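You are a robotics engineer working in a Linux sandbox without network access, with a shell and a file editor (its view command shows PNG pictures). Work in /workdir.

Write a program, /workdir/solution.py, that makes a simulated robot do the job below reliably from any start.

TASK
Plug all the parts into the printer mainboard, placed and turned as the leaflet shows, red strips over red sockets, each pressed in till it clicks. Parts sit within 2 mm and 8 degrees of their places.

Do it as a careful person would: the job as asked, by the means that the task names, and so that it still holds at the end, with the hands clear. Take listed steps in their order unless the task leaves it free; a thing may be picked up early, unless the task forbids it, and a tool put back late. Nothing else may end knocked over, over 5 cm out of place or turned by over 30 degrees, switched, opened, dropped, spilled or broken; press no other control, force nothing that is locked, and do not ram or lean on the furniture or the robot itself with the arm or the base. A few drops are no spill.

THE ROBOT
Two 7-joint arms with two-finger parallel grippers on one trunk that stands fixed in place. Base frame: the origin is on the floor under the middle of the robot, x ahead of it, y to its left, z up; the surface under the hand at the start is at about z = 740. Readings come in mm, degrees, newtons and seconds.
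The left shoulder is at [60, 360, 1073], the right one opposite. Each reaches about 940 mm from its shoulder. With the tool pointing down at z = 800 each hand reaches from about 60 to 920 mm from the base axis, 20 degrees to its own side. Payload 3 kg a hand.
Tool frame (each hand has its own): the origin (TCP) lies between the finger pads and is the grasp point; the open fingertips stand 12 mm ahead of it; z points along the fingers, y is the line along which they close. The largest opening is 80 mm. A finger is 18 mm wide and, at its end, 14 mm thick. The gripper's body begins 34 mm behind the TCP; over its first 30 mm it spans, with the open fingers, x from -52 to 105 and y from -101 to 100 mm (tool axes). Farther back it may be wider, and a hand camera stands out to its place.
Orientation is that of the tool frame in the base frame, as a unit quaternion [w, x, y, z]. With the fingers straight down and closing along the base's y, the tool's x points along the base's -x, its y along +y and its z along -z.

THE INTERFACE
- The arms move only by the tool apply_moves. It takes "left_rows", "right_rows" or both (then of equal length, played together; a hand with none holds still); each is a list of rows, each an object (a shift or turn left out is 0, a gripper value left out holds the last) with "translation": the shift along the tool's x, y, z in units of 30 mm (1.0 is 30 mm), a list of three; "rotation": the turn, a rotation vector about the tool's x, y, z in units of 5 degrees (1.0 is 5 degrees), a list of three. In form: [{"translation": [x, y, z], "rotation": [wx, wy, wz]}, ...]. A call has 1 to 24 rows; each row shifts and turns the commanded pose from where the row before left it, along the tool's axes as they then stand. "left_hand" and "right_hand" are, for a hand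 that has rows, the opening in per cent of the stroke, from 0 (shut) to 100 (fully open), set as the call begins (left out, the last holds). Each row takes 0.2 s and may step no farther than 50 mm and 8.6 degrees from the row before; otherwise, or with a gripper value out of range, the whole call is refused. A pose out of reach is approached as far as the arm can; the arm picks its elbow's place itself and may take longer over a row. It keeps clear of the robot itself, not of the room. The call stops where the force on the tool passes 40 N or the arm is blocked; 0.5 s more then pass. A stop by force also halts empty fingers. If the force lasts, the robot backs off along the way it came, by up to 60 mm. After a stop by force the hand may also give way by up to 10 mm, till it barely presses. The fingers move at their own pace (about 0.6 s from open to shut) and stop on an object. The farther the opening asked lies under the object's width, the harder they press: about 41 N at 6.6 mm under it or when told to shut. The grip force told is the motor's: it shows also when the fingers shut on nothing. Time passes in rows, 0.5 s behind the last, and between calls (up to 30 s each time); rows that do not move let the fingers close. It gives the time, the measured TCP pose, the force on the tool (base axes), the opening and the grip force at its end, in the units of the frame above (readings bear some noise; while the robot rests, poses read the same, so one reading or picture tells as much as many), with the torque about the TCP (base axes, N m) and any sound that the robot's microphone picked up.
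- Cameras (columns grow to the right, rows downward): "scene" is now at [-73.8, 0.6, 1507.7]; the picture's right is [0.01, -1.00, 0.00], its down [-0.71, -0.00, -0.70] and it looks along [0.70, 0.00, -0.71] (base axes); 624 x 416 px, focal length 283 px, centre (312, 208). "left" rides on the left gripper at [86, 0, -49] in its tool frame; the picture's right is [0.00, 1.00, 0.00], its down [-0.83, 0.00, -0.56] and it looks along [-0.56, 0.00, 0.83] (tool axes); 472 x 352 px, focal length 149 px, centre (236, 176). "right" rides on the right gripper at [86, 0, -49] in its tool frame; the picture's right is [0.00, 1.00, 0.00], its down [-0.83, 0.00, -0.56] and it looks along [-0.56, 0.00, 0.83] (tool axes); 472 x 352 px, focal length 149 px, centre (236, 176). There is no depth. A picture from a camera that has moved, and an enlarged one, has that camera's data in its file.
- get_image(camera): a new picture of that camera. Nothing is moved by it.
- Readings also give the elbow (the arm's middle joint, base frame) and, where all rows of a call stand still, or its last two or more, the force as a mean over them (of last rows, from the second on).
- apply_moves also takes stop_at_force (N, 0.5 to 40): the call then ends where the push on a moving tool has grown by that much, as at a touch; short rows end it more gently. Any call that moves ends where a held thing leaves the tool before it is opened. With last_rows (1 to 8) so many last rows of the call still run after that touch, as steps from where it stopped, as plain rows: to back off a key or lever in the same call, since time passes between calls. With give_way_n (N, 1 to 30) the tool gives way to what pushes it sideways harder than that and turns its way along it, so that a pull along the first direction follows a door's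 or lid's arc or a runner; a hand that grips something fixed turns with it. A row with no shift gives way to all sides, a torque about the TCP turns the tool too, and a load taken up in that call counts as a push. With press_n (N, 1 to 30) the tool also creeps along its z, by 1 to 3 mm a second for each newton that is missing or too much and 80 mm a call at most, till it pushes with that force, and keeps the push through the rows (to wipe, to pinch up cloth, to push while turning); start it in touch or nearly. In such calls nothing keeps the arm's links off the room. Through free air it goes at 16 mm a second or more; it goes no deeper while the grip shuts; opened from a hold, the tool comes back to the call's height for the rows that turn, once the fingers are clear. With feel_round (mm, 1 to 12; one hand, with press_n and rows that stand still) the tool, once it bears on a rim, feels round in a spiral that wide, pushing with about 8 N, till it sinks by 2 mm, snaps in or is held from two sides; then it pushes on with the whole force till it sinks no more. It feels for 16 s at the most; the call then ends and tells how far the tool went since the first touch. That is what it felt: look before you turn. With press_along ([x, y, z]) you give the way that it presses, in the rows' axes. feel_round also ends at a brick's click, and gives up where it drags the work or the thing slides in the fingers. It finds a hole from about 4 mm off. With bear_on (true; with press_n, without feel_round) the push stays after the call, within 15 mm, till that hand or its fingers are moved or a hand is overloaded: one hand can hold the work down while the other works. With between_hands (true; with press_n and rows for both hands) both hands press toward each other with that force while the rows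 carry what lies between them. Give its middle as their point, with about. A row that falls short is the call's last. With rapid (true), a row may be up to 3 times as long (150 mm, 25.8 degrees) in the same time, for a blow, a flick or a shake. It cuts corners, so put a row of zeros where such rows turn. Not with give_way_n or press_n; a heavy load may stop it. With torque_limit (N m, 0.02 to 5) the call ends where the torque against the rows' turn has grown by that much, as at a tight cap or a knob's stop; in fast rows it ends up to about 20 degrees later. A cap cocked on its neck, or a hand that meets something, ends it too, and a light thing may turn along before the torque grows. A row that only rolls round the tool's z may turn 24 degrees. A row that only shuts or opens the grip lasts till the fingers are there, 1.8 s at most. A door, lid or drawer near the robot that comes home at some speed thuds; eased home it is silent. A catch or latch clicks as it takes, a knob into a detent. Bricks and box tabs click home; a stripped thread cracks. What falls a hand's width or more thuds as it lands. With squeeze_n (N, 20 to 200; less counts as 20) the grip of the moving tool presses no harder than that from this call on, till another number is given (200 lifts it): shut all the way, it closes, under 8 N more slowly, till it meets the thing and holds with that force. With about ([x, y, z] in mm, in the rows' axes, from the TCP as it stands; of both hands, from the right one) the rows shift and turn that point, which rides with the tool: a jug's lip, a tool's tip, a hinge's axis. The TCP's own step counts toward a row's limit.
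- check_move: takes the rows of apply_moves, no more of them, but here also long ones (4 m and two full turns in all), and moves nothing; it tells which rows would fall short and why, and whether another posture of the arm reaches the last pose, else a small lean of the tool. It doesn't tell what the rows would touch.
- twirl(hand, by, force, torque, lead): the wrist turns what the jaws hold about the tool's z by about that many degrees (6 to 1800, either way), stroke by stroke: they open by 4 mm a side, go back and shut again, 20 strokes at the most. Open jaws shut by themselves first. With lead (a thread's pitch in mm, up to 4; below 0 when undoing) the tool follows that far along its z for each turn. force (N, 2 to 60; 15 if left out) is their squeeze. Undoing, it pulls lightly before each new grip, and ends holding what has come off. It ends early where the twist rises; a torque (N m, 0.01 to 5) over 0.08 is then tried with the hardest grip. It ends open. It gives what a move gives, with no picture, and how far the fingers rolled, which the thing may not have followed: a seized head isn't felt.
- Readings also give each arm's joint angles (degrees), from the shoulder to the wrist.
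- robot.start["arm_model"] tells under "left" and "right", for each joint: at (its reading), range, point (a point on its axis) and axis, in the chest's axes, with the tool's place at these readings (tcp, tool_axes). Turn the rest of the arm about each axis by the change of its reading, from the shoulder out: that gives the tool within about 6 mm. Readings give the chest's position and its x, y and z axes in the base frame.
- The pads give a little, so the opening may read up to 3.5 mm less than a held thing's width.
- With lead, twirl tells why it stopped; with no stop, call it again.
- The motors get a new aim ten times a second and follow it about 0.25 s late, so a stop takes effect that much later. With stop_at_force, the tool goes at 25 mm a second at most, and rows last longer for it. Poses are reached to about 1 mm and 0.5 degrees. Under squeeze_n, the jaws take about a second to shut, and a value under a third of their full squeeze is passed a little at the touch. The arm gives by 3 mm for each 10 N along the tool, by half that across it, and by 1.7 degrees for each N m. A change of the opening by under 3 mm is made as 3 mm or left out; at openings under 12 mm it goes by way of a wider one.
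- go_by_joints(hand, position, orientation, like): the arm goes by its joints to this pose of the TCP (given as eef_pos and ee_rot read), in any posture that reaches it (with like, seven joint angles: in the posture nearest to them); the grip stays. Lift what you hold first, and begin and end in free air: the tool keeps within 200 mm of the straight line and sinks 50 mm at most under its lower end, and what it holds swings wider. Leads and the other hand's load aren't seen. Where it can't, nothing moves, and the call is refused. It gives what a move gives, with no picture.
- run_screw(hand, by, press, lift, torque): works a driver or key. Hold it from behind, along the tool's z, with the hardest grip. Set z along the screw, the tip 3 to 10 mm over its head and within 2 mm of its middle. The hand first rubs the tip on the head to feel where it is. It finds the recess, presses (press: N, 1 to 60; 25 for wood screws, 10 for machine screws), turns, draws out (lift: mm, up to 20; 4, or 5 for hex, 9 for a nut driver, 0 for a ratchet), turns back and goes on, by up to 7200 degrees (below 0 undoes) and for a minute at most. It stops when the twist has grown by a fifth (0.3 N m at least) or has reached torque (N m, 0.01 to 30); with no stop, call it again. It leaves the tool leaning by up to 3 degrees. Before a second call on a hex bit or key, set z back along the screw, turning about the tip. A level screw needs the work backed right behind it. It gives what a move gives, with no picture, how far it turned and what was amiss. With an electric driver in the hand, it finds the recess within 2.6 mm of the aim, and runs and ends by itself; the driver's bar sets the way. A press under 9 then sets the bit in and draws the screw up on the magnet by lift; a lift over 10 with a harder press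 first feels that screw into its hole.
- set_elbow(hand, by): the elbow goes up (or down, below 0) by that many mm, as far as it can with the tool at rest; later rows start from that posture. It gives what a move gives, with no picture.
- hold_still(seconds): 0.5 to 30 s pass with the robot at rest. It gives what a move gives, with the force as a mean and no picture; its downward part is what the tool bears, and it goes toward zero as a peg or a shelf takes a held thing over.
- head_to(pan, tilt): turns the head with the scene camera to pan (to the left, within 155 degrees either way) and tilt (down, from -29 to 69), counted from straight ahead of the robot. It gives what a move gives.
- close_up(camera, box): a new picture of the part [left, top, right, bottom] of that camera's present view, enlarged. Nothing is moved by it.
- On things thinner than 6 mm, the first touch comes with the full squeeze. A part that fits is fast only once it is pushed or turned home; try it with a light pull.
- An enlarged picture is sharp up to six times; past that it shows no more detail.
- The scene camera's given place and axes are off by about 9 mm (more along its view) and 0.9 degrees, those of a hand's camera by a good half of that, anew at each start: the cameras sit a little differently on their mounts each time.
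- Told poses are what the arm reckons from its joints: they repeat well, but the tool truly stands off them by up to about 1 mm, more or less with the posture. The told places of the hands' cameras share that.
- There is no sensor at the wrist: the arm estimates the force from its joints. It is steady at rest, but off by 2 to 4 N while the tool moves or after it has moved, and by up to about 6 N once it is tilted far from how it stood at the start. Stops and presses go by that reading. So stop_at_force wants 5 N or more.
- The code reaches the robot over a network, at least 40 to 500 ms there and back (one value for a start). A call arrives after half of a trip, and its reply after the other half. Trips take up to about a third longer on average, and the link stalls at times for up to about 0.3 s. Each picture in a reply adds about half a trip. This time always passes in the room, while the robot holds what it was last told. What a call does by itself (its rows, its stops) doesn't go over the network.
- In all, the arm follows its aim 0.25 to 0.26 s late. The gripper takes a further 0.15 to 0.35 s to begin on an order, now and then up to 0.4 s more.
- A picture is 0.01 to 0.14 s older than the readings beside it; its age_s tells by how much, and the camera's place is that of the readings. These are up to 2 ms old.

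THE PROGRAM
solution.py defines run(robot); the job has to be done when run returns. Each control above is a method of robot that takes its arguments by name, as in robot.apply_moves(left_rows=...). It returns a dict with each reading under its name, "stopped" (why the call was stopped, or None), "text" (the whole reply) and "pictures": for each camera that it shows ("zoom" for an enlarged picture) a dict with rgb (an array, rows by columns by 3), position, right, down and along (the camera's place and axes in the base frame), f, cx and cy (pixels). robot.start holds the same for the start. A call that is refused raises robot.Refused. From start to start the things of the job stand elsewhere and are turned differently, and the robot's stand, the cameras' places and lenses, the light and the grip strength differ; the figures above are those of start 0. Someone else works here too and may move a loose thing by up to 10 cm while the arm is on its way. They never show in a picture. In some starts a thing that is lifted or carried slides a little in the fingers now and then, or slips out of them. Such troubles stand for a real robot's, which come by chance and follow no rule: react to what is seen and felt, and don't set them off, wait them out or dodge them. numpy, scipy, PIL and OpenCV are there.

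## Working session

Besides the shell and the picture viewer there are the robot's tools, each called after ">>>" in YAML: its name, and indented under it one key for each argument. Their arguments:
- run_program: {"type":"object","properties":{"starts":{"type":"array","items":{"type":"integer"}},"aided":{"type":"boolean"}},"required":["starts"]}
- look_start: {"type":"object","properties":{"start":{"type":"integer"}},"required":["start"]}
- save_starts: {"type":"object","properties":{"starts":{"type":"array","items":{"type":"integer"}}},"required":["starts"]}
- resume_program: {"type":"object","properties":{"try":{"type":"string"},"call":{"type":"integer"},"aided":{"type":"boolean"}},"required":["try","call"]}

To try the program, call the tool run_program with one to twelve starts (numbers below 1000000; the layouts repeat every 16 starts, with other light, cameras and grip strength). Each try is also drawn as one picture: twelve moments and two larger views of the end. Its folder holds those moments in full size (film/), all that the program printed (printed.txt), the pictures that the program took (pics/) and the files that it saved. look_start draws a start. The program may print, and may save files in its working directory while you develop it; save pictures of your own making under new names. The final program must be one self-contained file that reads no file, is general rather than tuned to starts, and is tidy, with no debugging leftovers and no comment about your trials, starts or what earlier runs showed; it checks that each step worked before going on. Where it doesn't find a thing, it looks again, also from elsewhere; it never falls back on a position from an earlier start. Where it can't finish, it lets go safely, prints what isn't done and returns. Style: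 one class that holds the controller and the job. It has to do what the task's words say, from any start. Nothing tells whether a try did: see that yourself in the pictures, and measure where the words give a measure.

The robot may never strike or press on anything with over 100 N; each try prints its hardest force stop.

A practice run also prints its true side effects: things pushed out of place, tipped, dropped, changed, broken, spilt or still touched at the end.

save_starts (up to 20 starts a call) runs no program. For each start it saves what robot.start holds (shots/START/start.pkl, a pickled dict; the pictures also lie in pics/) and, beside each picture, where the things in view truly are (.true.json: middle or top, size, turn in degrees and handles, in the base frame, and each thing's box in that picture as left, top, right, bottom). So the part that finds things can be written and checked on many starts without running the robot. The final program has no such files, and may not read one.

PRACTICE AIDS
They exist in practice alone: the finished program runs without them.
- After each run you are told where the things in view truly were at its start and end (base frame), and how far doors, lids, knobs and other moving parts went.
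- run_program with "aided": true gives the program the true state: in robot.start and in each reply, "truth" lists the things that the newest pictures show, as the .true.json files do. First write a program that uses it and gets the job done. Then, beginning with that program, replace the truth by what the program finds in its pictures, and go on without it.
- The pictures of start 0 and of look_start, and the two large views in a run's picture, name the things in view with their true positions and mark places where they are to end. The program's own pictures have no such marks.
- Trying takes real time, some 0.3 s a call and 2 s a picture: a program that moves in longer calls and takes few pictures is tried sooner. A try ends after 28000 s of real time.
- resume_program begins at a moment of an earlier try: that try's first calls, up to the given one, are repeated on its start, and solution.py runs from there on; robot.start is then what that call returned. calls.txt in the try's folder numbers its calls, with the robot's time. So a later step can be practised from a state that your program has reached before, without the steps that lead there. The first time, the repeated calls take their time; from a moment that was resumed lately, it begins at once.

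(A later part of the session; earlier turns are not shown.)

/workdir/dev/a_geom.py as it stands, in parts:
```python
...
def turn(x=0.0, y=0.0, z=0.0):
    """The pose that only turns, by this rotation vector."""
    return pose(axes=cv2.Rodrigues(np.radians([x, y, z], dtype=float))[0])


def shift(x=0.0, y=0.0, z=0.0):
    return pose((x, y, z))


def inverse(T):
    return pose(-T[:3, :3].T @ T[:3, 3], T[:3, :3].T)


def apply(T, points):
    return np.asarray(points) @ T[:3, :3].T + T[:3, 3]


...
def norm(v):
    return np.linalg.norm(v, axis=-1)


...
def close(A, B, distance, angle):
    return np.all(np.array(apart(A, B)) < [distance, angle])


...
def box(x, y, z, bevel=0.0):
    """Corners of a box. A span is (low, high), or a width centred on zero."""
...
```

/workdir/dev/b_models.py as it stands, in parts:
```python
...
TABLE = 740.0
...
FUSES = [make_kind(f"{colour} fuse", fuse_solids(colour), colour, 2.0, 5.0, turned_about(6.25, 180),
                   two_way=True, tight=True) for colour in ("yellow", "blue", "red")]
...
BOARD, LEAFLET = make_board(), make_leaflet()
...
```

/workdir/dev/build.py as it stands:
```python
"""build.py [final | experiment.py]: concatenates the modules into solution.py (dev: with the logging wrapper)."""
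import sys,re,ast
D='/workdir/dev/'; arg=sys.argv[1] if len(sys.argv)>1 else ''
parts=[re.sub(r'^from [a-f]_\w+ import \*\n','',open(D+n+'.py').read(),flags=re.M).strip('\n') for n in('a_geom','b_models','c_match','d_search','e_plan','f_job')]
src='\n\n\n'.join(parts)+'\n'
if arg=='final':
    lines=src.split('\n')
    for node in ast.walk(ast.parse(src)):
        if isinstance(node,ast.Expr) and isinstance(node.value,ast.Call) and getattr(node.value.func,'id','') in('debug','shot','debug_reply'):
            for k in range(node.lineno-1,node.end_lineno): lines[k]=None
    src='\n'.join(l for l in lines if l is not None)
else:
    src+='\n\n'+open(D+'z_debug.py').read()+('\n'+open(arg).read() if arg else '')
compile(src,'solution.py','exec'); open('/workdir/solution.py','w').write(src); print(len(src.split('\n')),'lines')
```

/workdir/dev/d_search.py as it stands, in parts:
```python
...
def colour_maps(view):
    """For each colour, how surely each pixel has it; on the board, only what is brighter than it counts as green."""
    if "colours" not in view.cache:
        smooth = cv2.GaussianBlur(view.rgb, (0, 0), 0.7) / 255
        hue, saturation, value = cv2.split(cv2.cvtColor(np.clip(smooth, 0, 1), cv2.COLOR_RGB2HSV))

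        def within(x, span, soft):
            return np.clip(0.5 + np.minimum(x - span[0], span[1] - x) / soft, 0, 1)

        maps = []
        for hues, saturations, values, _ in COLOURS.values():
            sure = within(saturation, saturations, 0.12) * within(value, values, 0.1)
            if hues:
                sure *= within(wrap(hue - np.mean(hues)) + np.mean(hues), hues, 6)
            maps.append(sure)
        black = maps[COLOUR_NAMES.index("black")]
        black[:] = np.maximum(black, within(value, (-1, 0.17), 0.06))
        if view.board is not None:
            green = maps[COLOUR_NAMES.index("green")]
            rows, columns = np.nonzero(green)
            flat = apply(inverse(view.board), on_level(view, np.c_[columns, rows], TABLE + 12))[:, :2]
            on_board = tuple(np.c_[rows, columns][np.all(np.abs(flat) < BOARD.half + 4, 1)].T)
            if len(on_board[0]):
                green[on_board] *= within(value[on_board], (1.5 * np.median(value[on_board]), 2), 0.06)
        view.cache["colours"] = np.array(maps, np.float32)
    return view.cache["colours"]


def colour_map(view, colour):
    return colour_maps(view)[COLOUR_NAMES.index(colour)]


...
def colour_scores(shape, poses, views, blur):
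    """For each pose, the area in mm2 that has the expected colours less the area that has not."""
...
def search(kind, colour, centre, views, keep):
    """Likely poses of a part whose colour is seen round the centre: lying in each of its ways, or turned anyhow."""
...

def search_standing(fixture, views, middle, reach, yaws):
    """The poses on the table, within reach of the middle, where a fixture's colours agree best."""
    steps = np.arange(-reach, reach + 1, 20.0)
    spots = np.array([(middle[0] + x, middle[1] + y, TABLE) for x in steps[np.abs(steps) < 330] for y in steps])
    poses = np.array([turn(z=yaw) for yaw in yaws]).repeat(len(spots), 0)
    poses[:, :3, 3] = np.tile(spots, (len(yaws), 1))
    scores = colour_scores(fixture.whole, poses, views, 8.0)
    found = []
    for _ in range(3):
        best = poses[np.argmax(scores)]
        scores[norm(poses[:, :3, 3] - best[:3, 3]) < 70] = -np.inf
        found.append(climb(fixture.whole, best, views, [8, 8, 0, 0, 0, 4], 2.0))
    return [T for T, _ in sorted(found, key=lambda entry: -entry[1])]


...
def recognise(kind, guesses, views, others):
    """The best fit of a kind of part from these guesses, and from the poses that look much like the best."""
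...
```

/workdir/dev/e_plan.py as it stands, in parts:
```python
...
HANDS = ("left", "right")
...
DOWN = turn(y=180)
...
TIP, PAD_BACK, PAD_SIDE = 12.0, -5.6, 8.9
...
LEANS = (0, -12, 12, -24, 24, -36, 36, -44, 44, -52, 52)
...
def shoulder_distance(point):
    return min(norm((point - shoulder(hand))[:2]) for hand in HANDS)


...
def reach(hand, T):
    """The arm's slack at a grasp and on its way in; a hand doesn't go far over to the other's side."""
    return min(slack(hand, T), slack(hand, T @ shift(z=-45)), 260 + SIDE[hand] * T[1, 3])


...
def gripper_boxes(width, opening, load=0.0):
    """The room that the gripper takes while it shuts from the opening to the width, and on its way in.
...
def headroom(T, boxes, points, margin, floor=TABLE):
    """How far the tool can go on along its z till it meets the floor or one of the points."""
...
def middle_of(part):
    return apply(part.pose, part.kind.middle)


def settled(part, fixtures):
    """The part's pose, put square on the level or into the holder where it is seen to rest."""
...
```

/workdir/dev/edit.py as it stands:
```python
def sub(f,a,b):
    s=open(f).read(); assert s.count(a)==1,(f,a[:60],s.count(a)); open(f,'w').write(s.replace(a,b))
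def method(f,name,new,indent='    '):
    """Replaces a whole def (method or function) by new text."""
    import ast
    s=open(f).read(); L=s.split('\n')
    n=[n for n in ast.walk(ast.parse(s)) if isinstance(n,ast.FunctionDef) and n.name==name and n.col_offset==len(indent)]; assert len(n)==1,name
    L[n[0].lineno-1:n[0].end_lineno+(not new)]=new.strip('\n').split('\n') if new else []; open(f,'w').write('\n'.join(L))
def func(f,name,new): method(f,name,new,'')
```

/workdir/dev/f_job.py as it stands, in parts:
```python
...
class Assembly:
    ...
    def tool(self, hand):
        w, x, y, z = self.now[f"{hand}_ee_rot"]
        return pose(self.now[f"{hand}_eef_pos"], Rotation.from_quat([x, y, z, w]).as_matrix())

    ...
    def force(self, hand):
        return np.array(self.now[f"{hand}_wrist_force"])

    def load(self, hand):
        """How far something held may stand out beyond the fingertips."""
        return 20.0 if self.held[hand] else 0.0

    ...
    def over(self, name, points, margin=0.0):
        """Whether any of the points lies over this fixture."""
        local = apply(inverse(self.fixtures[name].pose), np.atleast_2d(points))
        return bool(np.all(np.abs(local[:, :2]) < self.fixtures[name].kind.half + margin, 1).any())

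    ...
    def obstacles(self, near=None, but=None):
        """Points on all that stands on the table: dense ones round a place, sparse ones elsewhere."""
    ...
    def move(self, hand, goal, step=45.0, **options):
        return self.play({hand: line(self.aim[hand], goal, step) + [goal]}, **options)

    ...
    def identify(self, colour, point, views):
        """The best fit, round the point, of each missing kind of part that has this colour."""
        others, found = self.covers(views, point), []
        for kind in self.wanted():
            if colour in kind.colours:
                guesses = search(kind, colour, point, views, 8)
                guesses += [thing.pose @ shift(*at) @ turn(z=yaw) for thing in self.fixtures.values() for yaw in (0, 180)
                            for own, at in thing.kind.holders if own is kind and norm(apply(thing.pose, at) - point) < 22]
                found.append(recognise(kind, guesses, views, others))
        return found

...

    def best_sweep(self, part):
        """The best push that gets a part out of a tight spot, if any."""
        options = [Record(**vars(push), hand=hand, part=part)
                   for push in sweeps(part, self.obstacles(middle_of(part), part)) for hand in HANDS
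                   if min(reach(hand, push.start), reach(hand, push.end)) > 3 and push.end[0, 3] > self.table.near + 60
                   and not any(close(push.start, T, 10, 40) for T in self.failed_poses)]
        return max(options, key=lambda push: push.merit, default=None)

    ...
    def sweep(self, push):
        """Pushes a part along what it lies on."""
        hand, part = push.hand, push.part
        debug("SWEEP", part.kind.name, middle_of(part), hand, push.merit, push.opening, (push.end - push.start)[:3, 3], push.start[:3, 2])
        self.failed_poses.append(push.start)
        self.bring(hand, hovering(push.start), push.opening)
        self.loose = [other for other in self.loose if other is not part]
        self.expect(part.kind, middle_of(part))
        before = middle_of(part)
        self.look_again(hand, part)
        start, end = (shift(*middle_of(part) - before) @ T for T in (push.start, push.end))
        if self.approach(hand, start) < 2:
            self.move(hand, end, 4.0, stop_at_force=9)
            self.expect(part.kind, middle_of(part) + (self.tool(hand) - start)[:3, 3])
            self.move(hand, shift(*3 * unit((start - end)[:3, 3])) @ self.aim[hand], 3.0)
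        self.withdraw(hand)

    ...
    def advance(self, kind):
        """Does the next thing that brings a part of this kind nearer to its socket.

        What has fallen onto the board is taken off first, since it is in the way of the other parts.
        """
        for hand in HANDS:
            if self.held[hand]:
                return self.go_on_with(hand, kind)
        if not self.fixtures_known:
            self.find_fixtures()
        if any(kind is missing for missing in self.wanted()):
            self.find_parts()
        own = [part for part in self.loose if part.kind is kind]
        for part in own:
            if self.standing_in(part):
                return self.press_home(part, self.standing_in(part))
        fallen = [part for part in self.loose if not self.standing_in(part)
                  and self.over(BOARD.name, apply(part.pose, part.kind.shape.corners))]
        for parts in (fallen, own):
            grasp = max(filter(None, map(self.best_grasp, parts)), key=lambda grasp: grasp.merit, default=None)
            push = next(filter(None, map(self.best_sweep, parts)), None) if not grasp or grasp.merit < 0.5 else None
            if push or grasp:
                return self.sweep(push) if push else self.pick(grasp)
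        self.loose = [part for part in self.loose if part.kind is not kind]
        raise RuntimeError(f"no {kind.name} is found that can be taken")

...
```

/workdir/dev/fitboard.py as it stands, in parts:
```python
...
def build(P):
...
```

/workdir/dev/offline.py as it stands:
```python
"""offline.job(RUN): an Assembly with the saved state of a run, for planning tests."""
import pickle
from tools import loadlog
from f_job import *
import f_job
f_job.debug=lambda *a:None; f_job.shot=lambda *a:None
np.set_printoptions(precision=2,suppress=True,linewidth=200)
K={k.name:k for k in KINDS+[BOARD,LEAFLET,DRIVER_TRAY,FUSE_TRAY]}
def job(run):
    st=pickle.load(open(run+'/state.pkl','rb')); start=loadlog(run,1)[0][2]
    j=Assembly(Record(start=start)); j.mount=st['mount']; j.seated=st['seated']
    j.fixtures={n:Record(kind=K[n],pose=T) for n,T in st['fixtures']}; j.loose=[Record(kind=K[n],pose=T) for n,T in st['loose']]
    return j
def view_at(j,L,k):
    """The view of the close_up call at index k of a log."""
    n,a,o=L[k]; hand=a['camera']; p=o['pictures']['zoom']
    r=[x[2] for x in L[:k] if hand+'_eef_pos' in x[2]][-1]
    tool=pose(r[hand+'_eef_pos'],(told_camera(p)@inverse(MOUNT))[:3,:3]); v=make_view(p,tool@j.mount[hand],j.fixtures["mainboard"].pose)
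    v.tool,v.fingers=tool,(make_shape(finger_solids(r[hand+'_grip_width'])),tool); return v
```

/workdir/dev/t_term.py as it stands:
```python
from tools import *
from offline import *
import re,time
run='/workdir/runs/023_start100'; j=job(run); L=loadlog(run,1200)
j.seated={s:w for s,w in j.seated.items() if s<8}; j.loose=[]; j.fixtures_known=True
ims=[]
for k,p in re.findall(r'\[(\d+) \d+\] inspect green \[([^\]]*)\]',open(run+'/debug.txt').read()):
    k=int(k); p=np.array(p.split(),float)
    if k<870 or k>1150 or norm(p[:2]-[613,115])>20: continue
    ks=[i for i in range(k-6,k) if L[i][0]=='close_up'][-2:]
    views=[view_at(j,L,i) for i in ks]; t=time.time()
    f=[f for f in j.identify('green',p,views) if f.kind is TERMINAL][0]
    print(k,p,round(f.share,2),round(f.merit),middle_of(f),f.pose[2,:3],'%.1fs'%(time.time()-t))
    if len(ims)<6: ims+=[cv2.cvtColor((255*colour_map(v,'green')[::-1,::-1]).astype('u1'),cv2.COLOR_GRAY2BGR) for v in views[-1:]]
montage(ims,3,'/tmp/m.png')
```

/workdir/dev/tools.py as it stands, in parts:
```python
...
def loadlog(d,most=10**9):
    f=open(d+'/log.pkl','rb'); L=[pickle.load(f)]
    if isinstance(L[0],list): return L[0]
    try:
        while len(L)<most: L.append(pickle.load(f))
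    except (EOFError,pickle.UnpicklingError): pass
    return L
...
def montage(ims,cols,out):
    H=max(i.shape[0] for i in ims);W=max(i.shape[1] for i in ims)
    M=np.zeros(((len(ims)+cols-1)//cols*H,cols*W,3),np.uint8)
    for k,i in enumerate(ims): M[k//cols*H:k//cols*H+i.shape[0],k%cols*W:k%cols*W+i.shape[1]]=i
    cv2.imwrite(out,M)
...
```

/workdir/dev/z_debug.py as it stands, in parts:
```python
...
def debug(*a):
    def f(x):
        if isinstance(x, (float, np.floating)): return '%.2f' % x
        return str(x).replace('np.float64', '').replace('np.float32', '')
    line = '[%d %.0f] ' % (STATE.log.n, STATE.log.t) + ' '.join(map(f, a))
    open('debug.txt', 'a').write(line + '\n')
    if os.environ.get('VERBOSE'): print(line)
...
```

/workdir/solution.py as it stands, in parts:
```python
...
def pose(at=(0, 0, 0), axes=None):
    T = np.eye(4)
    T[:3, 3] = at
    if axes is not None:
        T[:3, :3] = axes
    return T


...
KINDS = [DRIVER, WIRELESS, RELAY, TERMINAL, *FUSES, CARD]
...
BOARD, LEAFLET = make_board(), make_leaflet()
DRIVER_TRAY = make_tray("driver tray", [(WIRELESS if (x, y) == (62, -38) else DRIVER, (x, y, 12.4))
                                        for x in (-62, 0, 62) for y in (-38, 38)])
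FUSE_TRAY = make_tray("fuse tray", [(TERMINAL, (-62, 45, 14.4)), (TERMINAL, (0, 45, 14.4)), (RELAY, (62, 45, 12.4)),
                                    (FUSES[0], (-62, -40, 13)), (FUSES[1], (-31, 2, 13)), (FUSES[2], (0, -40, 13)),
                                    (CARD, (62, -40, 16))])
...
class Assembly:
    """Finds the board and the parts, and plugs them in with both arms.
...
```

View /tmp/m.png

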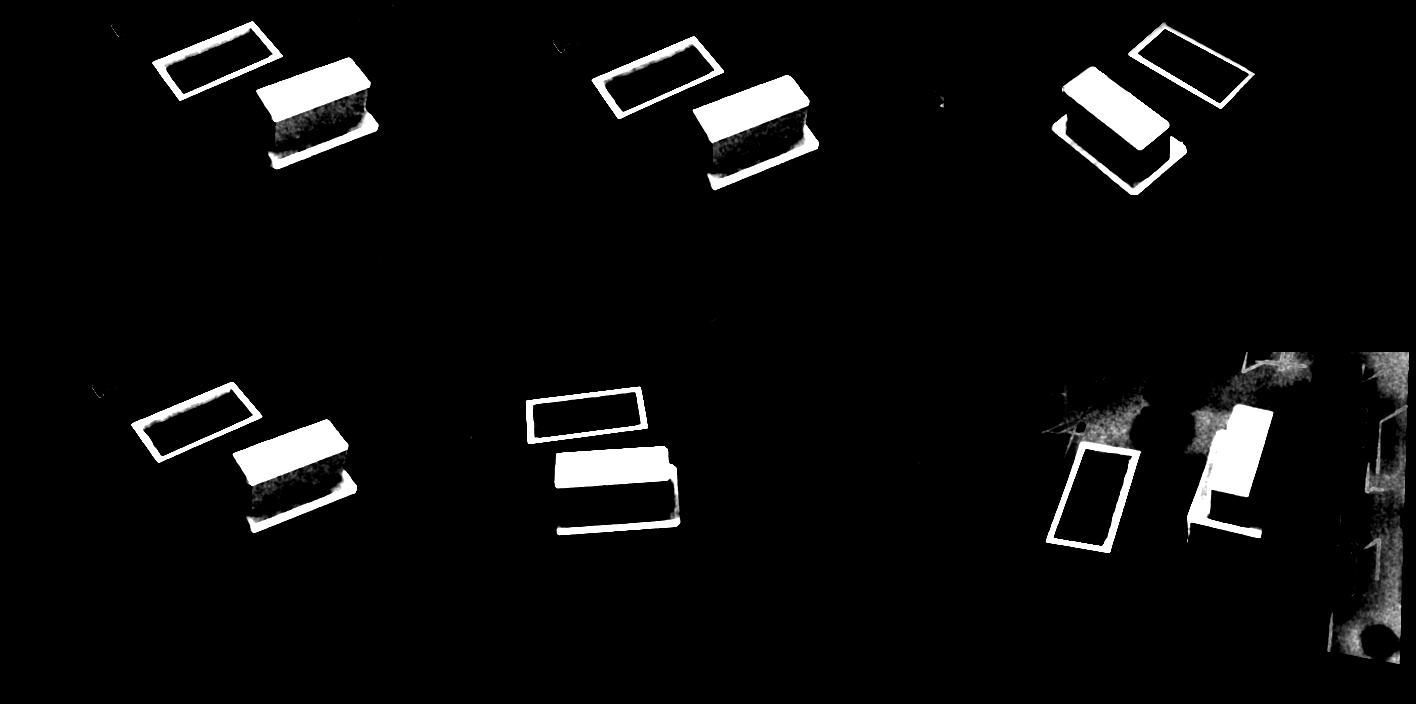

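```bash
cd /workdir/dev; cp d_search.py /tmp/d_search_before.py; cat > /tmp/e4.py <<'EOF'
from edit import *
sub('d_search.py','''                green[on_board] *= within(value[on_board], (1.5 * np.median(value[on_board]), 2), 0.06)
''','''                tint = cv2.cvtColor(np.clip(cv2.GaussianBlur(smooth, (0, 0), 1.2), 0, 1), cv2.COLOR_RGB2HSV)[on_board][:, 0]
                green[on_board] *= np.maximum(within(value[on_board], (1.5 * np.median(value[on_board]), 2), 0.06),
                                              within(tint, (0, np.median(tint) - 4.5), 3))
''')
sub('d_search.py','''on the board, only what is brighter than it counts as green."""''','''on the board, green has to be brighter or yellower than it."""''')
EOF
PYTHONPATH=.:$PYTHONPATH python3 /tmp/e4.py; python3 t_term.py | head -20; cat > /tmp/gm.py <<'EOF'
from tools import *
from offline import *
import re
ims=[]
for run in ['023_start100','020_start85','020_start91','023_start105','021_start96']:
    run='/workdir/runs/'+run; j=job(run); j.fixtures_known=True; L=loadlog(run); txt=open(run+'/debug.txt').read()
    k=[int(k) for k in re.findall(r'\[(\d+) \d+\] SITS terminal',txt)][0]
    n=int(re.findall(r'\[(\d+) \d+\] refit mainboard [\d.]+ \[\([\d.]+\), ',txt)[-1])
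    for i in (k-1,n-1):
        v=view_at(j,L,i); m=cv2.cvtColor((255*colour_map(v,'green')[::-1,::-1]).astype('u1'),cv2.COLOR_GRAY2BGR)
        ims.append(cv2.resize((0.6*m+0.4*v.rgb[::-1,::-1,::-1]).astype('u1'),None,fx=.66,fy=.66,interpolation=cv2.INTER_AREA))
montage(ims[::2]+ims[1::2],5,'/tmp/m.png')
EOF
PYTHONPATH=.:$PYTHONPATH python3 /tmp/gm.py
```

```text
882 [613.09 114.61 774.12] 0.19 35 [618.28 115.42 767.71] [-0.17  0.93  0.32] 1.0s
913 [611.88 113.82 770.63] 0.18 37 [619.   117.   761.28] [-0.08 -0.97 -0.24] 0.8s
917 [615.08 117.11 772.03] 0.21 38 [618.1  115.92 764.2 ] [ 0.08 -1.   -0.04] 0.9s
921 [612.65 113.05 769.42] 0.2 42 [620.52 116.33 758.65] [ 0.08  0.97 -0.23] 0.8s
976 [614.66 112.58 764.12] 0.43 107 [613.8  116.41 764.7 ] [-0.    0.01 -1.  ] 0.8s
980 [614.91 112.96 765.53] 0.51 132 [614.44 116.45 763.5 ] [-0.   -0.01 -1.  ] 0.8s
1029 [622.66 107.14 750.  ] 0.19 31 [626.44 111.37 752.43] [ 0.04 -1.    0.09] 0.7s
1033 [611.86 117.4  770.37] 0.2 42 [618.38 114.79 761.6 ] [ 0.1   0.97 -0.24] 0.8s
1037 [613.46 114.66 773.13] 0.59 183 [614.41 116.38 763.25] [-0. -0. -1.] 0.9s
1041 [613.03 114.92 775.92] 0.2 39 [618.49 116.1  763.2 ] [ 0.2   0.97 -0.13] 0.8s
1095 [614.24 115.8  774.47] 0.19 36 [617.42 117.05 763.52] [ 0.29  0.93 -0.21] 0.8s
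1099 [613.52 113.7  768.28] 0.19 38 [621.58 114.85 758.33] [ 0.06  0.99 -0.15] 0.8s
1146 [614.27 114.09 763.63] 0.55 159 [614.61 116.39 763.61] [-0. -0. -1.] 0.9s
```

View /tmp/m.png

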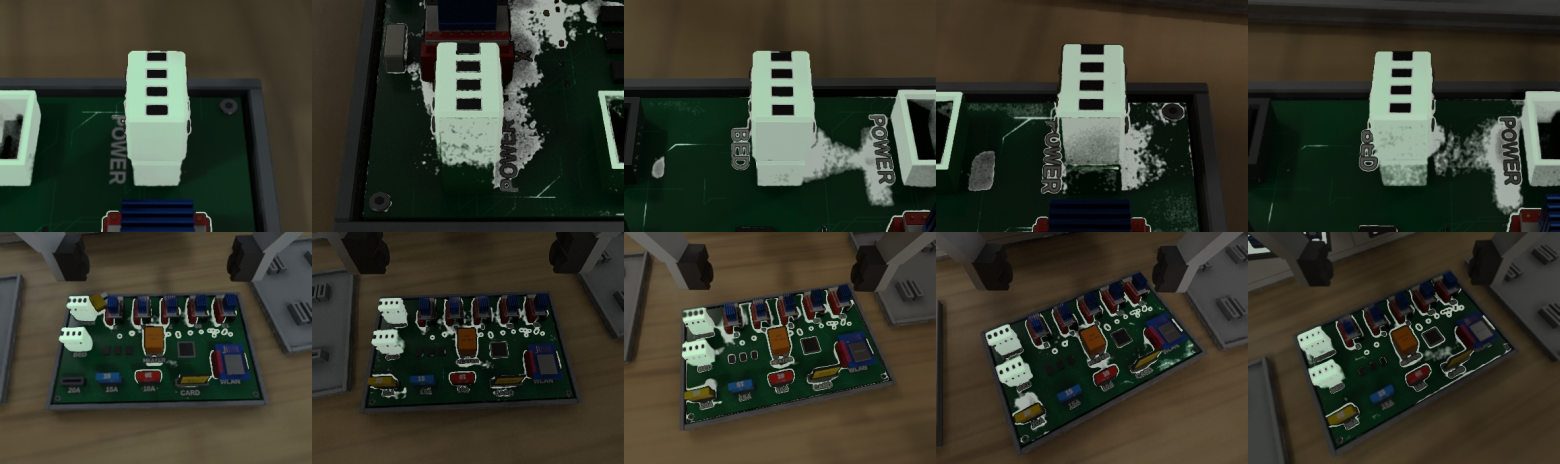

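```bash
cd /workdir/dev; cp /tmp/d_search_before.py d_search.py; cat > /tmp/e5.py <<'EOF'
from edit import *
sub('d_search.py','''def search_standing(''','''def search_resting(kind, centre, floor, views):
    """For each way in which a part rests on a level floor, its likeliest poses round the centre."""
    steps, found = np.arange(-12, 12.1, 2.0), []
    for rest in kind.rests:
        middle = shift(*-apply(rest, kind.middle)[:2]) @ rest
        turned = np.array([turn(z=yaw) @ middle for yaw in range(0, 360, 10)])
        poses = np.vstack([shift(centre[0] + x, centre[1] + y, floor) @ turned for x in steps for y in steps])
        scores = colour_scores(kind.shape, poses, views, 1.0)
        for _ in range(2):
            found.append(poses[np.argmax(scores)])
            scores[np.abs(poses[:, :3, 0] @ found[-1][:3, 0] * poses[:, :3, 1] @ found[-1][:3, 1]) > 0.9] = -np.inf
    return found


def search_standing(''')
EOF
sed -i 's|scores\[np.abs(poses\[:, :3, 0\] @ found\[-1\]\[:3, 0\] \* poses\[:, :3, 1\] @ found\[-1\]\[:3, 1\]) > 0.9\] = -np.inf|scores[np.einsum("kij,ij->k", poses[:, :3, :3], found[-1][:3, :3]) > 2.8] = -np.inf|' /tmp/e5.py; cat >> /tmp/e5.py <<'EOF'
sub('f_job.py','''                found.append(recognise(kind, guesses, views, others))
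''','''                if self.over(BOARD.name, point):
                    guesses += search_resting(kind, point, TABLE + BOARD.floor, views)
                found.append(recognise(kind, guesses, views, others))
''')
EOF
PYTHONPATH=.:$PYTHONPATH python3 /tmp/e5.py; python3 t_term.py | head -20; grep -n "doubt" a_geom.py; sed -n '/^def fit(/,$p' c_match.py
```

```text
882 [613.09 114.61 774.12] 0.59 97 [614.44 116.34 763.57] [-0. -0. -1.] 2.2s
913 [611.88 113.82 770.63] 0.27 23 [615.89 114.38 765.64] [ 0.11 -0.53 -0.84] 2.1s
917 [615.08 117.11 772.03] 0.43 49 [614.79 116.29 763.58] [ 0.01 -0.01 -1.  ] 2.1s
921 [612.65 113.05 769.42] 0.56 89 [614.56 116.24 762.97] [ 0. -0. -1.] 2.1s
976 [614.66 112.58 764.12] 0.43 48 [613.79 116.42 764.71] [-0.   -0.01 -1.  ] 2.0s
980 [614.91 112.96 765.53] 0.51 64 [614.44 116.45 763.5 ] [-0.   -0.01 -1.  ] 2.0s
1029 [622.66 107.14 750.  ] 0.31 5 [629.6  101.01 749.26] [-0.69 -0.65 -0.33] 1.5s
1033 [611.86 117.4  770.37] 0.57 90 [614.43 116.33 763.39] [-0. -0. -1.] 2.2s
1037 [613.46 114.66 773.13] 0.59 100 [614.41 116.38 763.24] [-0. -0. -1.] 2.2s
1041 [613.03 114.92 775.92] 0.58 96 [614.45 116.3  763.41] [ 0.  0. -1.] 2.1s
1095 [614.24 115.8  774.47] 0.56 86 [614.56 116.2  763.33] [ 0. -0. -1.] 2.3s
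1099 [613.52 113.7  768.28] 0.48 62 [614.71 116.34 763.17] [ 0.   -0.01 -1.  ] 2.3s
1146 [614.27 114.09 763.63] 0.54 80 [614.61 116.39 763.61] [ 0.  0. -1.] 2.3s
90:def make_shape(solids, doubt=0.6):
93:    doubt is how much it counts against a pose where a picture doesn't show those colours.
113:                  shades=np.unique(keys, return_inverse=True)[1], doubt=doubt)
def fit(shape, T, views, scales=(4, 4, 2, 2, 1, 1, 1), others=(), prior=None):
    """Moves the shape till its edges lie on those in the views.

    prior is (pose, spread): six spreads, for the shift along and the turn about the base's axes.
    Gives the pose, with the share and the length of the edges that are found in place.
    """
    share = length = 0.0
    for scale in scales:
        matches = [(view, match_edges(shape, T, view, scale, others)) for view in views]
        weights = np.concatenate([m.contrast * m.quality ** 2 for _, m in matches])
        if weights.sum() < 4:
            return Record(pose=T, share=0.0, length=0.0)
        centre = T[:3, 3]
        J = np.vstack([edge_jacobian(view, apply(T, m.points), m.normals, centre) for view, m in matches]) / scale
        offsets = np.concatenate([m.offsets for _, m in matches]) / scale
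        stiffness, pull = np.diag([0.5] * 3 + [0.05] * 3), np.zeros(6)
        if prior is not None:
            belief = np.diag(4.0 / np.square(prior[1]))
            stiffness = stiffness + belief
            pull = belief @ np.r_[prior[0][:3, 3] - centre, rotvec(prior[0] @ inverse(T))]
        step = np.zeros(6)
        for width in (4.0, 2.5, 1.5, 1.0, 0.7, 0.7):
            robust = weights / (1 + ((offsets - J @ step) / width) ** 2) ** 2
            step = np.linalg.solve(J.T @ (J * robust[:, None]) + stiffness, J.T @ (robust * offsets) + pull)
        T = pose(centre + step[:3], turn(*step[3:])[:3, :3] @ T[:3, :3])
        contrast = np.concatenate([m.contrast for _, m in matches])
        placed = contrast * np.concatenate([m.quality for _, m in matches]) * np.exp(-0.5 * (offsets - J @ step) ** 2)
        share = placed.sum() / contrast.sum()
        length = placed @ np.concatenate([m.spans for _, m in matches]) / len(views)
    return Record(pose=T, share=share, length=length)
```

```bash
cd /workdir; cat > /tmp/drops.py <<'EOF'
import glob,re,pickle,numpy as np
n=0;tot=0
for d in sorted(glob.glob('/workdir/runs/0[12][0-9]_start*')):
    if int(d.split('/')[-1][:3])<16: continue
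    try: txt=open(d+'/debug.txt').read(); st=pickle.load(open(d+'/state.pkl','rb'))
    except Exception: continue
    tot+=1
    B=dict(st['fixtures'])['mainboard']; Bi=np.linalg.inv(B)
    lines=txt.split('\n'); out=[]
    for i,l in enumerate(lines):
        if 'SETBACK' in l and ('left the' in l or 'left the tool' in lines[i-1]):
            act=[x for x in lines[:i] if re.search(r'\] (PICK|PASS|PLUG|PUT)',x)][-1].split()
            m=next((re.search(r'-> (\w+) \w+ \[([^\]]*)\]',x) for x in lines[i:] if '  ->' in x),None)
            if m:
                p=Bi@np.r_[np.array(m.group(2).split(),float),1]; on=abs(p[0])<100 and abs(p[1])<65
                out.append(act[2]+':'+m.group(1)[:4]+('*' if on else ''))
    if out: print(d[-12:],' '.join(out))
print(tot)
EOF
python3 /tmp/drops.py | head -50
```

```text
/016_start57 PASS:step
/016_start58 PLUG:step
/017_start70 PLUG:step* PICK:step
/017_start71 PICK:step
/017_start74 PLUG:term* PUT:term
/017_start75 PASS:red
/019_start86 PLUG:step*
/020_start93 PLUG:step PLUG:term
021_start100 PASS:heat PASS:term
021_start101 PUT:wire PLUG:term*
/021_start95 PUT:step PASS:red
/021_start97 PASS:heat PASS:term
023_start100 PASS:step PASS:heat PLUG:term* PASS:yell*
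023_start101 PICK:step
53
```

```bash
cd /workdir/dev; cat > t_wedge.py <<'EOF'
from tools import *
from offline import *
import re,time
run='/workdir/runs/023_start100'; j=job(run); L=loadlog(run,1600)
j.seated={s:w for s,w in j.seated.items() if s<9}; j.loose=[]; j.fixtures_known=True
views=[view_at(j,L,i) for i in (1514,1516)]
f=[f for f in j.identify('yellow',np.array([688.42,94.26,751.65]),views) if f.kind is FUSES[0]][0]
f.pose=settled(f,j.fixtures.values()); j.loose=[f]; B=j.fixtures['mainboard'].pose
print(f.share,(inverse(B)@f.pose).round(2)); pickle.dump(f.pose,open('/tmp/wedge.pkl','wb'))
P=apply(inverse(B),j.obstacles(middle_of(f),f)); C=apply(inverse(B)@f.pose,f.kind.cloud)
im=np.zeros((560,700,3),'u1')
for p in P[np.argsort(P[:,2])]: cv2.circle(im,(int((p[0]+100)*8),int((72-p[1])*8)),5,(int(min(255,(p[2]-8)*10)),)*3,-1)
for p in C[np.argsort(C[:,2])]: cv2.circle(im,(int((p[0]+100)*8),int((72-p[1])*8)),3,(0,int(p[2]*12),int(p[2]*12)),-1)
cv2.imwrite('/tmp/m.png',im); print(C[:,2].min(),C[:,2].max())
EOF
python3 t_wedge.py
```

```text
0.6837367772563522 [[ -0.51   0.02  -0.86 -57.88]
 [  0.86   0.07  -0.5   53.39]
 [  0.05  -1.    -0.06  15.12]
 [  0.     0.     0.     1.  ]]
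11.19188107975469 17.763758556908407
```

View /tmp/m.png

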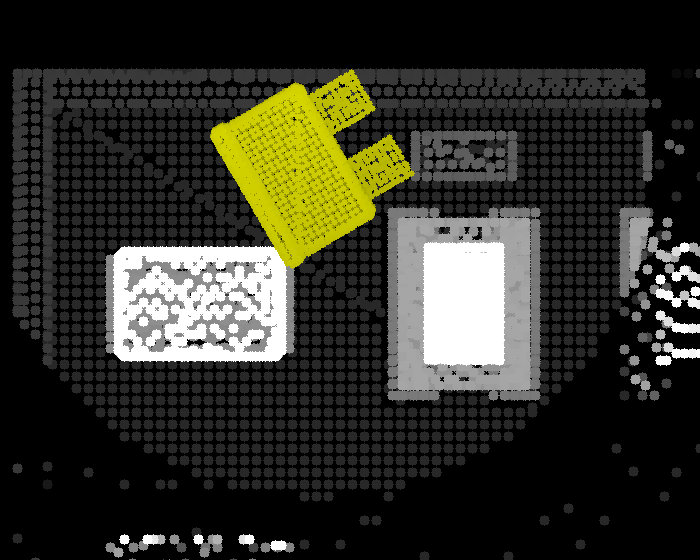

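```bash
cd /workdir/dev; cat > /tmp/e6.py <<'EOF'
from edit import *
func('e_plan.py','sweeps','''
def sweeps(part, points, on_top):
    """Level strokes with one finger or both, behind a part or on its top, that get it into the open and within reach.

    Each has the hand's opening, the tool's poses before and after, and a merit: what the part gains,
    less something for a finger that leans, above all over the part, or that pushes with a corner.
    """
    cloud, middle = apply(part.pose, part.kind.cloud[::3]), middle_of(part)
    low, high = cloud[:, 2].min(), cloud[:, 2].max()
    points = points[points[:, 2] > (middle[2] if on_top else low + 1)]

    def ease(point):
        room = (norm((points - point)[:, :2]) - 0.5 * (points[:, 2] - low)).min(initial=45)
        return room - 1.5 * max(shoulder_distance(point) - 770, 0)

    for course, length in itertools.product(range(0, 360, 30), (20, 40, 70)):
        frame = shift(*middle[:2]) @ turn(z=course)
        own, others = apply(inverse(frame), cloud), apply(inverse(frame), points)
        gain = ease(apply(frame, (length, 0, 0))) - ease(middle)
        lane = np.all((others > [0, own[:, 1].min() + 1, 0]) & (others < own.max(0) + [length, -1, 0]), 1)
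        if gain < 4 or lane.any():
            continue
        for opening, yaw, lean in itertools.product((6, 14, 60), range(0, 360, 30), LEANS):
            both, outer = opening == 6, opening / 2 + 14.4
            if both and (yaw % 180 or on_top):
                continue
            T, boxes = turn(z=yaw) @ DOWN @ turn(y=lean), gripper_boxes(opening, opening)
            tip = apply(T, box(2 * PAD_SIDE, (-outer if both else opening / 2, outer - 5 * on_top), (TIP - 1, TIP)))
            lowest = tip[tip[:, 2] < tip[:, 2].min() + 3].mean(0)
            x, z = ((own[own[:, 2] > high - 2, 0].mean() + 4 - lowest[0], high + 1) if on_top else
                    (own[:, 0].min() - 2 - tip[:, 0].max(), low + np.clip(0.25 * (high - low), 0.8, 3)))
            T[:3, 3] = (x, -lowest[1], z - tip[:, 2].min())
            path = [frame @ shift(x) @ T for x in np.linspace(0, length + 2, 2 + length // 15)]
            if headroom(path[0], boxes, cloud, 0.5, 0) > 0 and all(headroom(U, boxes, points, 1.5) > 0 for U in path):
                merit = gain * (1 if both else 0.7 if yaw % 90 == 0 else 0.5) - 30 * T[2, 2] + 25 * min(T[0, 2], 0)
                yield Record(opening=opening, start=path[0], end=path[-1], on_top=on_top, merit=merit)
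''')
f='f_job.py'
method(f,'best_sweep','''
    def best_sweep(self, part, on_top):
        """The best stroke that gets a part out of a tight spot, if any."""
        options = [Record(**vars(push), hand=hand, part=part)
                   for push in sweeps(part, self.obstacles(middle_of(part), part), on_top) for hand in HANDS
                   if min(reach(hand, push.start), reach(hand, push.end)) > 3 and push.end[0, 3] > self.table.near + 60
                   and not any(close(push.start, T, 10, 40) for T in self.failed_poses)]
        return max(options, key=lambda push: push.merit, default=None)
''')
sub(f,'''        """Pushes a part along what it lies on."""''','''        """Pushes a part along what it lies on, or drags it with a light press on its top."""''')
sub(f,'''            self.move(hand, end, 4.0, stop_at_force=9)
''','''            if push.on_top:
                self.move(hand, shift(z=-6) @ start, 1.0, stop_at_force=5)
                deeper = shift(z=self.tool(hand)[2, 3] - start[2, 3] - 1.5)
                start, end = deeper @ start, deeper @ end
                self.move(hand, start)
                debug("pressing", deeper[2, 3], self.force(hand))
            self.move(hand, end, 4.0, stop_at_force=9)
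''')
sub(f,'''            push = next(filter(None, map(self.best_sweep, parts)), None) if not grasp or grasp.merit < 0.5 else None
''','''            pushes = (self.best_sweep(part, on_top) for on_top in (False, True) for part in parts)
            push = next(filter(None, pushes), None) if not grasp or grasp.merit < 0.5 else None
''')
EOF
PYTHONPATH=.:$PYTHONPATH python3 /tmp/e6.py; cat > /tmp/w.py <<'EOF'
from tools import *
from offline import *
import time
run='/workdir/runs/023_start100'; j=job(run)
j.seated={s:w for s,w in j.seated.items() if s<9}; f=Record(kind=FUSES[0],pose=pickle.load(open('/tmp/wedge.pkl','rb'))); j.loose=[f]; B=j.fixtures['mainboard'].pose
for top in (False,True):
    t=time.time(); S=list(sweeps(f,j.obstacles(middle_of(f),f),top)); p=j.best_sweep(f,top); print(top,len(S),time.time()-t)
    if p: print(p.hand,p.opening,p.merit,(inverse(B)@p.start).round(2),(inverse(B)@p.end)[:3,3])
EOF
PYTHONPATH=.:$PYTHONPATH python3 /tmp/w.py; cat mkexp.py exp_side.py | head -40
```

```text
False 0 0.07497358322143555
True 340 3.4039454460144043
left 14 61.89123673677631 [[  0.16  -0.99   0.   -49.53]
 [ -0.99  -0.16   0.    57.23]
 [  0.    -0.    -1.    30.76]
 [  0.     0.     0.     1.  ]] [-61.13 128.29  30.76]
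"""mkexp.py OUT 'body' RUN...: an experiment that starts from the saved state of a run with the same start."""
import sys,pickle,numpy as np
D={}
for r in sys.argv[3:]:
    st=pickle.load(open(r+'/state.pkl','rb')); s=pickle.load(open(r+'/log.pkl','rb'))[0][2]
    l=lambda T:np.round(T,5).tolist()
    D[round(s['left_eef_pos'][0])]=dict(mount={h:l(T) for h,T in st['mount'].items()},fixtures=[(n,l(T)) for n,T in st['fixtures']],loose=[(n,l(T)) for n,T in st['loose']])
open(sys.argv[1],'w').write('''SAVED=%r
def experiment(self):
    d=SAVED[min(SAVED,key=lambda k:abs(k-self.now['left_eef_pos'][0]))]; K={k.name:k for k in KINDS+[BOARD,LEAFLET,DRIVER_TRAY,FUSE_TRAY]}
    A=lambda T:pose(np.array(T)[:3,3],Rotation.from_matrix(np.array(T)[:3,:3]).as_matrix())
    self.mount={h:A(T) for h,T in d['mount'].items()}
    self.fixtures={n:Record(kind=K[n],pose=A(T)) for n,T in d['fixtures']}; self.loose=[Record(kind=K[n],pose=A(T)) for n,T in d['loose']]
%s
'''%(D,sys.argv[2]))
def experiment(self):
    self.find_fixtures()
    for kind in (FUSES[1], CARD):
        for k, (own, at) in enumerate(FUSE_TRAY.holders):
            if own is kind:
                self.inspect(kind.colour, apply(self.fixtures[FUSE_TRAY.name].pose, np.array(at) + [0, 0, 8]))
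    self.wanted = lambda: [] if self.loose or any(self.held.values()) else list(KINDS)
    self.work_on(FUSES[1])
    self.work_on(CARD)
    self.wanted = lambda: [DRIVER]
    tray = self.fixtures[DRIVER_TRAY.name]
    for own, at in DRIVER_TRAY.holders:
        if own is DRIVER and not self.loose:
            self.inspect("blue", apply(tray.pose, np.array(at) + [0, 0, 10]))
    self.wanted = lambda: []
    DRIVER.ways = (180,)
    self.advance(DRIVER)
    self.advance(DRIVER)
    DRIVER.ways = (0,)
    self.finish()
```

```bash
cd /workdir/dev; cat > /tmp/e7.py <<'EOF'
from edit import *
sub('e_plan.py','''            if headroom(path[0], boxes, cloud, 0.5, 0) > 0 and all(headroom(U, boxes, points, 1.5) > 0 for U in path):
''','''            if (headroom(path[0], boxes, cloud, 0.5, 0) > 0
                    and all(headroom(U, boxes, points, 1.5) > 2.5 * on_top for U in path)):
''')
EOF
PYTHONPATH=.:$PYTHONPATH python3 /tmp/e7.py;PYTHONPATH=.:$PYTHONPATH python3 /tmp/w.py
cat > resume.py <<'EOF'
"""resume.py RUN nseated: builds solution.py so that it goes on from a resumed call with the run's saved state."""
import sys,pickle,os,numpy as np
from tools import loadlog
r=sys.argv[1]; st=pickle.load(open(r+'/state.pkl','rb')); l=lambda T:np.round(T,5).tolist()
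import offline; j=offline.job(r); s0=loadlog(r,1)[0][2]
D=dict(mount={h:l(T) for h,T in st['mount'].items()},fixtures=[(n,l(T)) for n,T in st['fixtures']],seated={s:w for s,w in st['seated'].items() if s<int(sys.argv[2])},
       table={k:float(v) for k,v in vars(j.table).items()},start={'pictures':{h:{'f':float(s0['pictures'][h]['f'])} for h in ('left','right')},**{h+'_joint angles':list(map(float,s0[h+'_joint angles'])) for h in ('left','right')}})
open('/tmp/exp_resume.py','w').write('''SAVED=%r
table_edges=lambda view:Record(**SAVED['table'])
_init=Assembly.__init__
def init(self,robot):
    now=dict(robot._r.hold_still(seconds=0.5)); robot.start={**now,**SAVED['start']}; robot.start['pictures']['scene']=robot._r.get_image(camera='scene')['pictures']['scene']
    _init(self,robot)
Assembly.__init__=init
def experiment(self):
    d=SAVED; K={k.name:k for k in KINDS+[BOARD,LEAFLET,DRIVER_TRAY,FUSE_TRAY]}
    A=lambda T:pose(np.array(T)[:3,3],Rotation.from_matrix(np.array(T)[:3,:3]).as_matrix())
    self.mount={h:A(T) for h,T in d['mount'].items()}; self.calibrated=set(HANDS); self.seated=d['seated']
    self.fixtures={n:Record(kind=K[n],pose=A(T)) for n,T in d['fixtures']}; self.fixtures_known=True
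    %s
'''%(D,sys.argv[3] if len(sys.argv)>3 else 'self.run()'))
os.system('python3 /workdir/dev/build.py /tmp/exp_resume.py')
EOF
python3 resume.py /workdir/runs/023_start100 9 "self.expect(FUSES[0],np.array([688,93,755.])); self.wanted=lambda w=self.wanted:[k for k in w() if k is FUSES[0]]; [self.attempt(self.advance,FUSES[0]) for _ in range(7) if 9 not in self.seated]"; sed -n '1514,1519p' ../runs/023_start100/calls.txt | cut -c1-100
```

```text
False 0 0.07201099395751953
True 248 3.0922610759735107
left 60 61.89123673677631 [[  0.16  -0.99   0.   -26.83]
 [ -0.99  -0.16   0.    60.94]
 [  0.    -0.    -1.    30.79]
 [  0.     0.     0.     1.  ]] [-38.43 131.99  30.79]
2106 lines
1514 2309.2 s close_up
1515 2312.1 s apply_moves
1516 2312.2 s close_up
1517 2319.8 s apply_moves
1518 2323.1 s apply_moves
1519 2323.2 s close_up
```

>>> resume_program:
  try: "023_start100"
  call: 1517

```text
start 100: the program ran to its end; ended at 2813 s after 296 calls; force stops 1, the hardest at 40 N; side effects: mb fuse yellow is still touched; picture: runs/024_start100/film.png
truly, at the start (base frame, mm): printer mainboard middle [629.0, 40.0, 752.0], turned -100.0 degrees; stepper driver middle [665.0, -106.0, 752.0], turned -113.0 degrees; stepper driver middle [713.0, -190.0, 757.0], turned 90.0 degrees; stepper driver middle [844.0, -265.0, 747.0], turned -128.0 degrees; stepper driver middle [677.0, -336.0, 747.0], turned -105.0 degrees; stepper driver middle [637.0, -190.0, 757.0], turned -90.0 degrees; wireless module middle [579.0, -280.0, 747.0], turned -175.0 degrees; heater relay middle [778.0, 43.0, 748.0], turned -58.0 degrees; memory card middle [635.0, 228.0, 760.0], turned -90.0 degrees; terminal block middle [504.0, 270.0, 746.0], turned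 -66.0 degrees; terminal block middle [860.0, 312.0, 746.0], turned 77.0 degrees; blade fuse middle [755.0, 131.0, 742.0], turned 33.0 degrees; blade fuse middle [677.0, 321.0, 756.0], turned -90.0 degrees; blade fuse middle [489.0, 175.0, 742.0], turned 148.0 degrees; driver tray middle [675.0, -190.0, 746.0], turned -90.0 degrees; fuse tray middle [675.0, 290.0, 748.0], turned -90.0 degrees
truly, at the end (base frame, mm): printer mainboard middle [627.0, 42.0, 752.0], turned -99.0 degrees; stepper driver middle [654.0, -8.0, 766.0], turned -99.0 degrees; stepper driver middle [663.0, 49.0, 766.0], turned -99.0 degrees; stepper driver middle [650.0, -37.0, 766.0], turned -99.0 degrees; stepper driver middle [659.0, 21.0, 766.0], turned -99.0 degrees; stepper driver middle [668.0, 78.0, 766.0], turned -99.0 degrees; wireless module middle [591.0, -22.0, 761.0], turned -99.0 degrees; heater relay middle [622.0, 44.0, 765.0], turned -99.0 degrees; memory card middle [635.0, 228.0, 760.0], turned -90.0 degrees; terminal block middle [673.0, 110.0, 766.0], turned -99.0 degrees; terminal block middle [637.0, 116.0, 766.0], turned 80.0 degrees; blade fuse middle [552.0, 682.0, 801.0], turned -107.0 degrees; blade fuse middle [489.0, 175.0, 742.0], turned 148.0 degrees; fuse tray middle [675.0, 290.0, 748.0], turned -90.0 degrees; driver tray middle [676.0, -190.0, 746.0], turned -90.0 degrees
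```

```bash
cd /workdir; grep -v -E "  push|\] moved |refit|\] side |elbow|fixtures|rough" runs/024_start100/debug.txt | cut -c1-210 | head -70
```

```text
[7 2335] inspect yellow [690.12  96.02 752.51] [('yellow fuse', (0.69), 114)]
[7 2335]   -> yellow fuse [687.53  92.99 755.66] 92.49
[7 2335] SWEEP yellow fuse [687.53  92.99 755.66] left 61.74 60 [72.  0.  0.] [ 0.  0. -1.]
[9 2344] again yellow fuse 0.63 140.89 [-0.2   0.03  0.06] [-0.03 -0.02  0.22]
[14 2352] approached [ 0.33  0.09 -0.28]
[15 2354] REPLY None stopped in row 6 (left hand): the force on the tool changed by as much as was asked; the commanded pose now lies on the row's line, as far along as the tool got
[16 2355] pressing -2.62 [0.5 1.3 6.3]
[17 2356] REPLY None stopped in row 2 (left hand): the force on the tool changed by as much as was asked; the commanded pose now lies on the row's line, as far along as the tool got
[25 2371] inspect yellow [689.45  96.26 752.2 ] [('yellow fuse', (0.56), 74)]
[25 2371]   -> yellow fuse [686.73  93.22 756.04] 92.64
[25 2371] SWEEP yellow fuse [686.73  93.22 756.04] left 61.90 14 [72.  0.  0.] [ 0.  0. -1.]
[27 2379] again yellow fuse 0.45 169.64 [-0.58 -0.08 -0.06] [-0.01  0.21  0.19]
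[32 2388] approached [-0.15 -0.13 -0.22]
[33 2389] REPLY None stopped in row 4 (left hand): the force on the tool changed by as much as was asked; the commanded pose now lies on the row's line, as far along as the tool got
[34 2390] pressing -3.18 [-0.5  0.4  3.6]
[35 2391] REPLY None stopped in row 3 (left hand): the force on the tool changed by as much as was asked; the commanded pose now lies on the row's line, as far along as the tool got
[43 2406] inspect yellow [689.27  96.24 751.98] [('yellow fuse', (0.59), 75)]
[43 2406]   -> yellow fuse [686.3   93.47 755.74] 90.31
[43 2406] SWEEP yellow fuse [686.3   93.47 755.74] left 62.36 60 [62.35 36.    0.  ] [-0. -0. -1.]
[46 2417] again yellow fuse 0.57 172.42 [ 0.41  0.28 -0.  ] [0.   0.16 1.88]
[49 2423] approached [-0.53  0.2  -0.61]
[50 2425] REPLY None stopped in row 7 (left hand): the force on the tool changed by as much as was asked; the commanded pose now lies on the row's line, as far along as the tool got
[51 2426] pressing -3.49 [ 0.1 -0.3  5. ]
[52 2428] REPLY None stopped in row 4 (left hand): the force on the tool changed by as much as was asked; the commanded pose now lies on the row's line, as far along as the tool got
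[53 2429] REPLY None stopped in row 4 (left hand): the force on the tool passed its limit at 40 N (the readings are from after the stop); the commanded pose is now the measured one
[60 2445] inspect yellow [690.96  96.66 757.04] []
[64 2449] inspect yellow [686.3   93.47 755.74] []
[95 2490] inspect yellow [606.56 591.65 750.  ] []
[99 2495] inspect yellow [837.11 591.23 750.  ] []
[103 2503] inspect yellow [834.78 321.31 750.  ] []
[107 2508] inspect yellow [606.87 322.79 750.  ] []
[111 2513] inspect yellow [633.89 228.71 764.37] [('yellow fuse', (0.33), 44)]
[111 2513] SETBACK advance Run no yellow fuse is found that can be taken
[160 2597] inspect yellow [545.59 441.91 750.  ] []
[164 2603] inspect yellow [774.1  441.27 750.  ] []
[168 2608] inspect yellow [633.81 228.57 764.54] [('yellow fuse', (0.37), 51)]
[168 2608] SETBACK advance Run no yellow fuse is found that can be taken
[216 2690] inspect yellow [606.02 405.23 750.  ] []
[220 2695] inspect yellow [645.35 227.05 750.  ] [('yellow fuse', (0.34), 19)]
[224 2700] inspect yellow [642.83 227.45 750.  ] [('yellow fuse', (0.43), 16)]
[228 2706] inspect yellow [603.18 132.76 750.  ] []
[232 2712] inspect yellow [837.35 401.76 750.  ] []
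[232 2712] SETBACK advance Run no yellow fuse is found that can be taken
[279 2791] inspect yellow [587.75 374.97 750.  ] []
[283 2796] inspect yellow [634.06 228.67 764.36] [('yellow fuse', (0.29), 35)]
[287 2802] inspect yellow [813.49 375.14 750.  ] []
[291 2808] inspect yellow [817.27 644.11 750.  ] []
[295 2813] inspect yellow [586.5  642.04 750.  ] []
[295 2813] SETBACK advance Run no yellow fuse is found that can be taken
[295 2813] MEMORY 257 cpu 83.63
```

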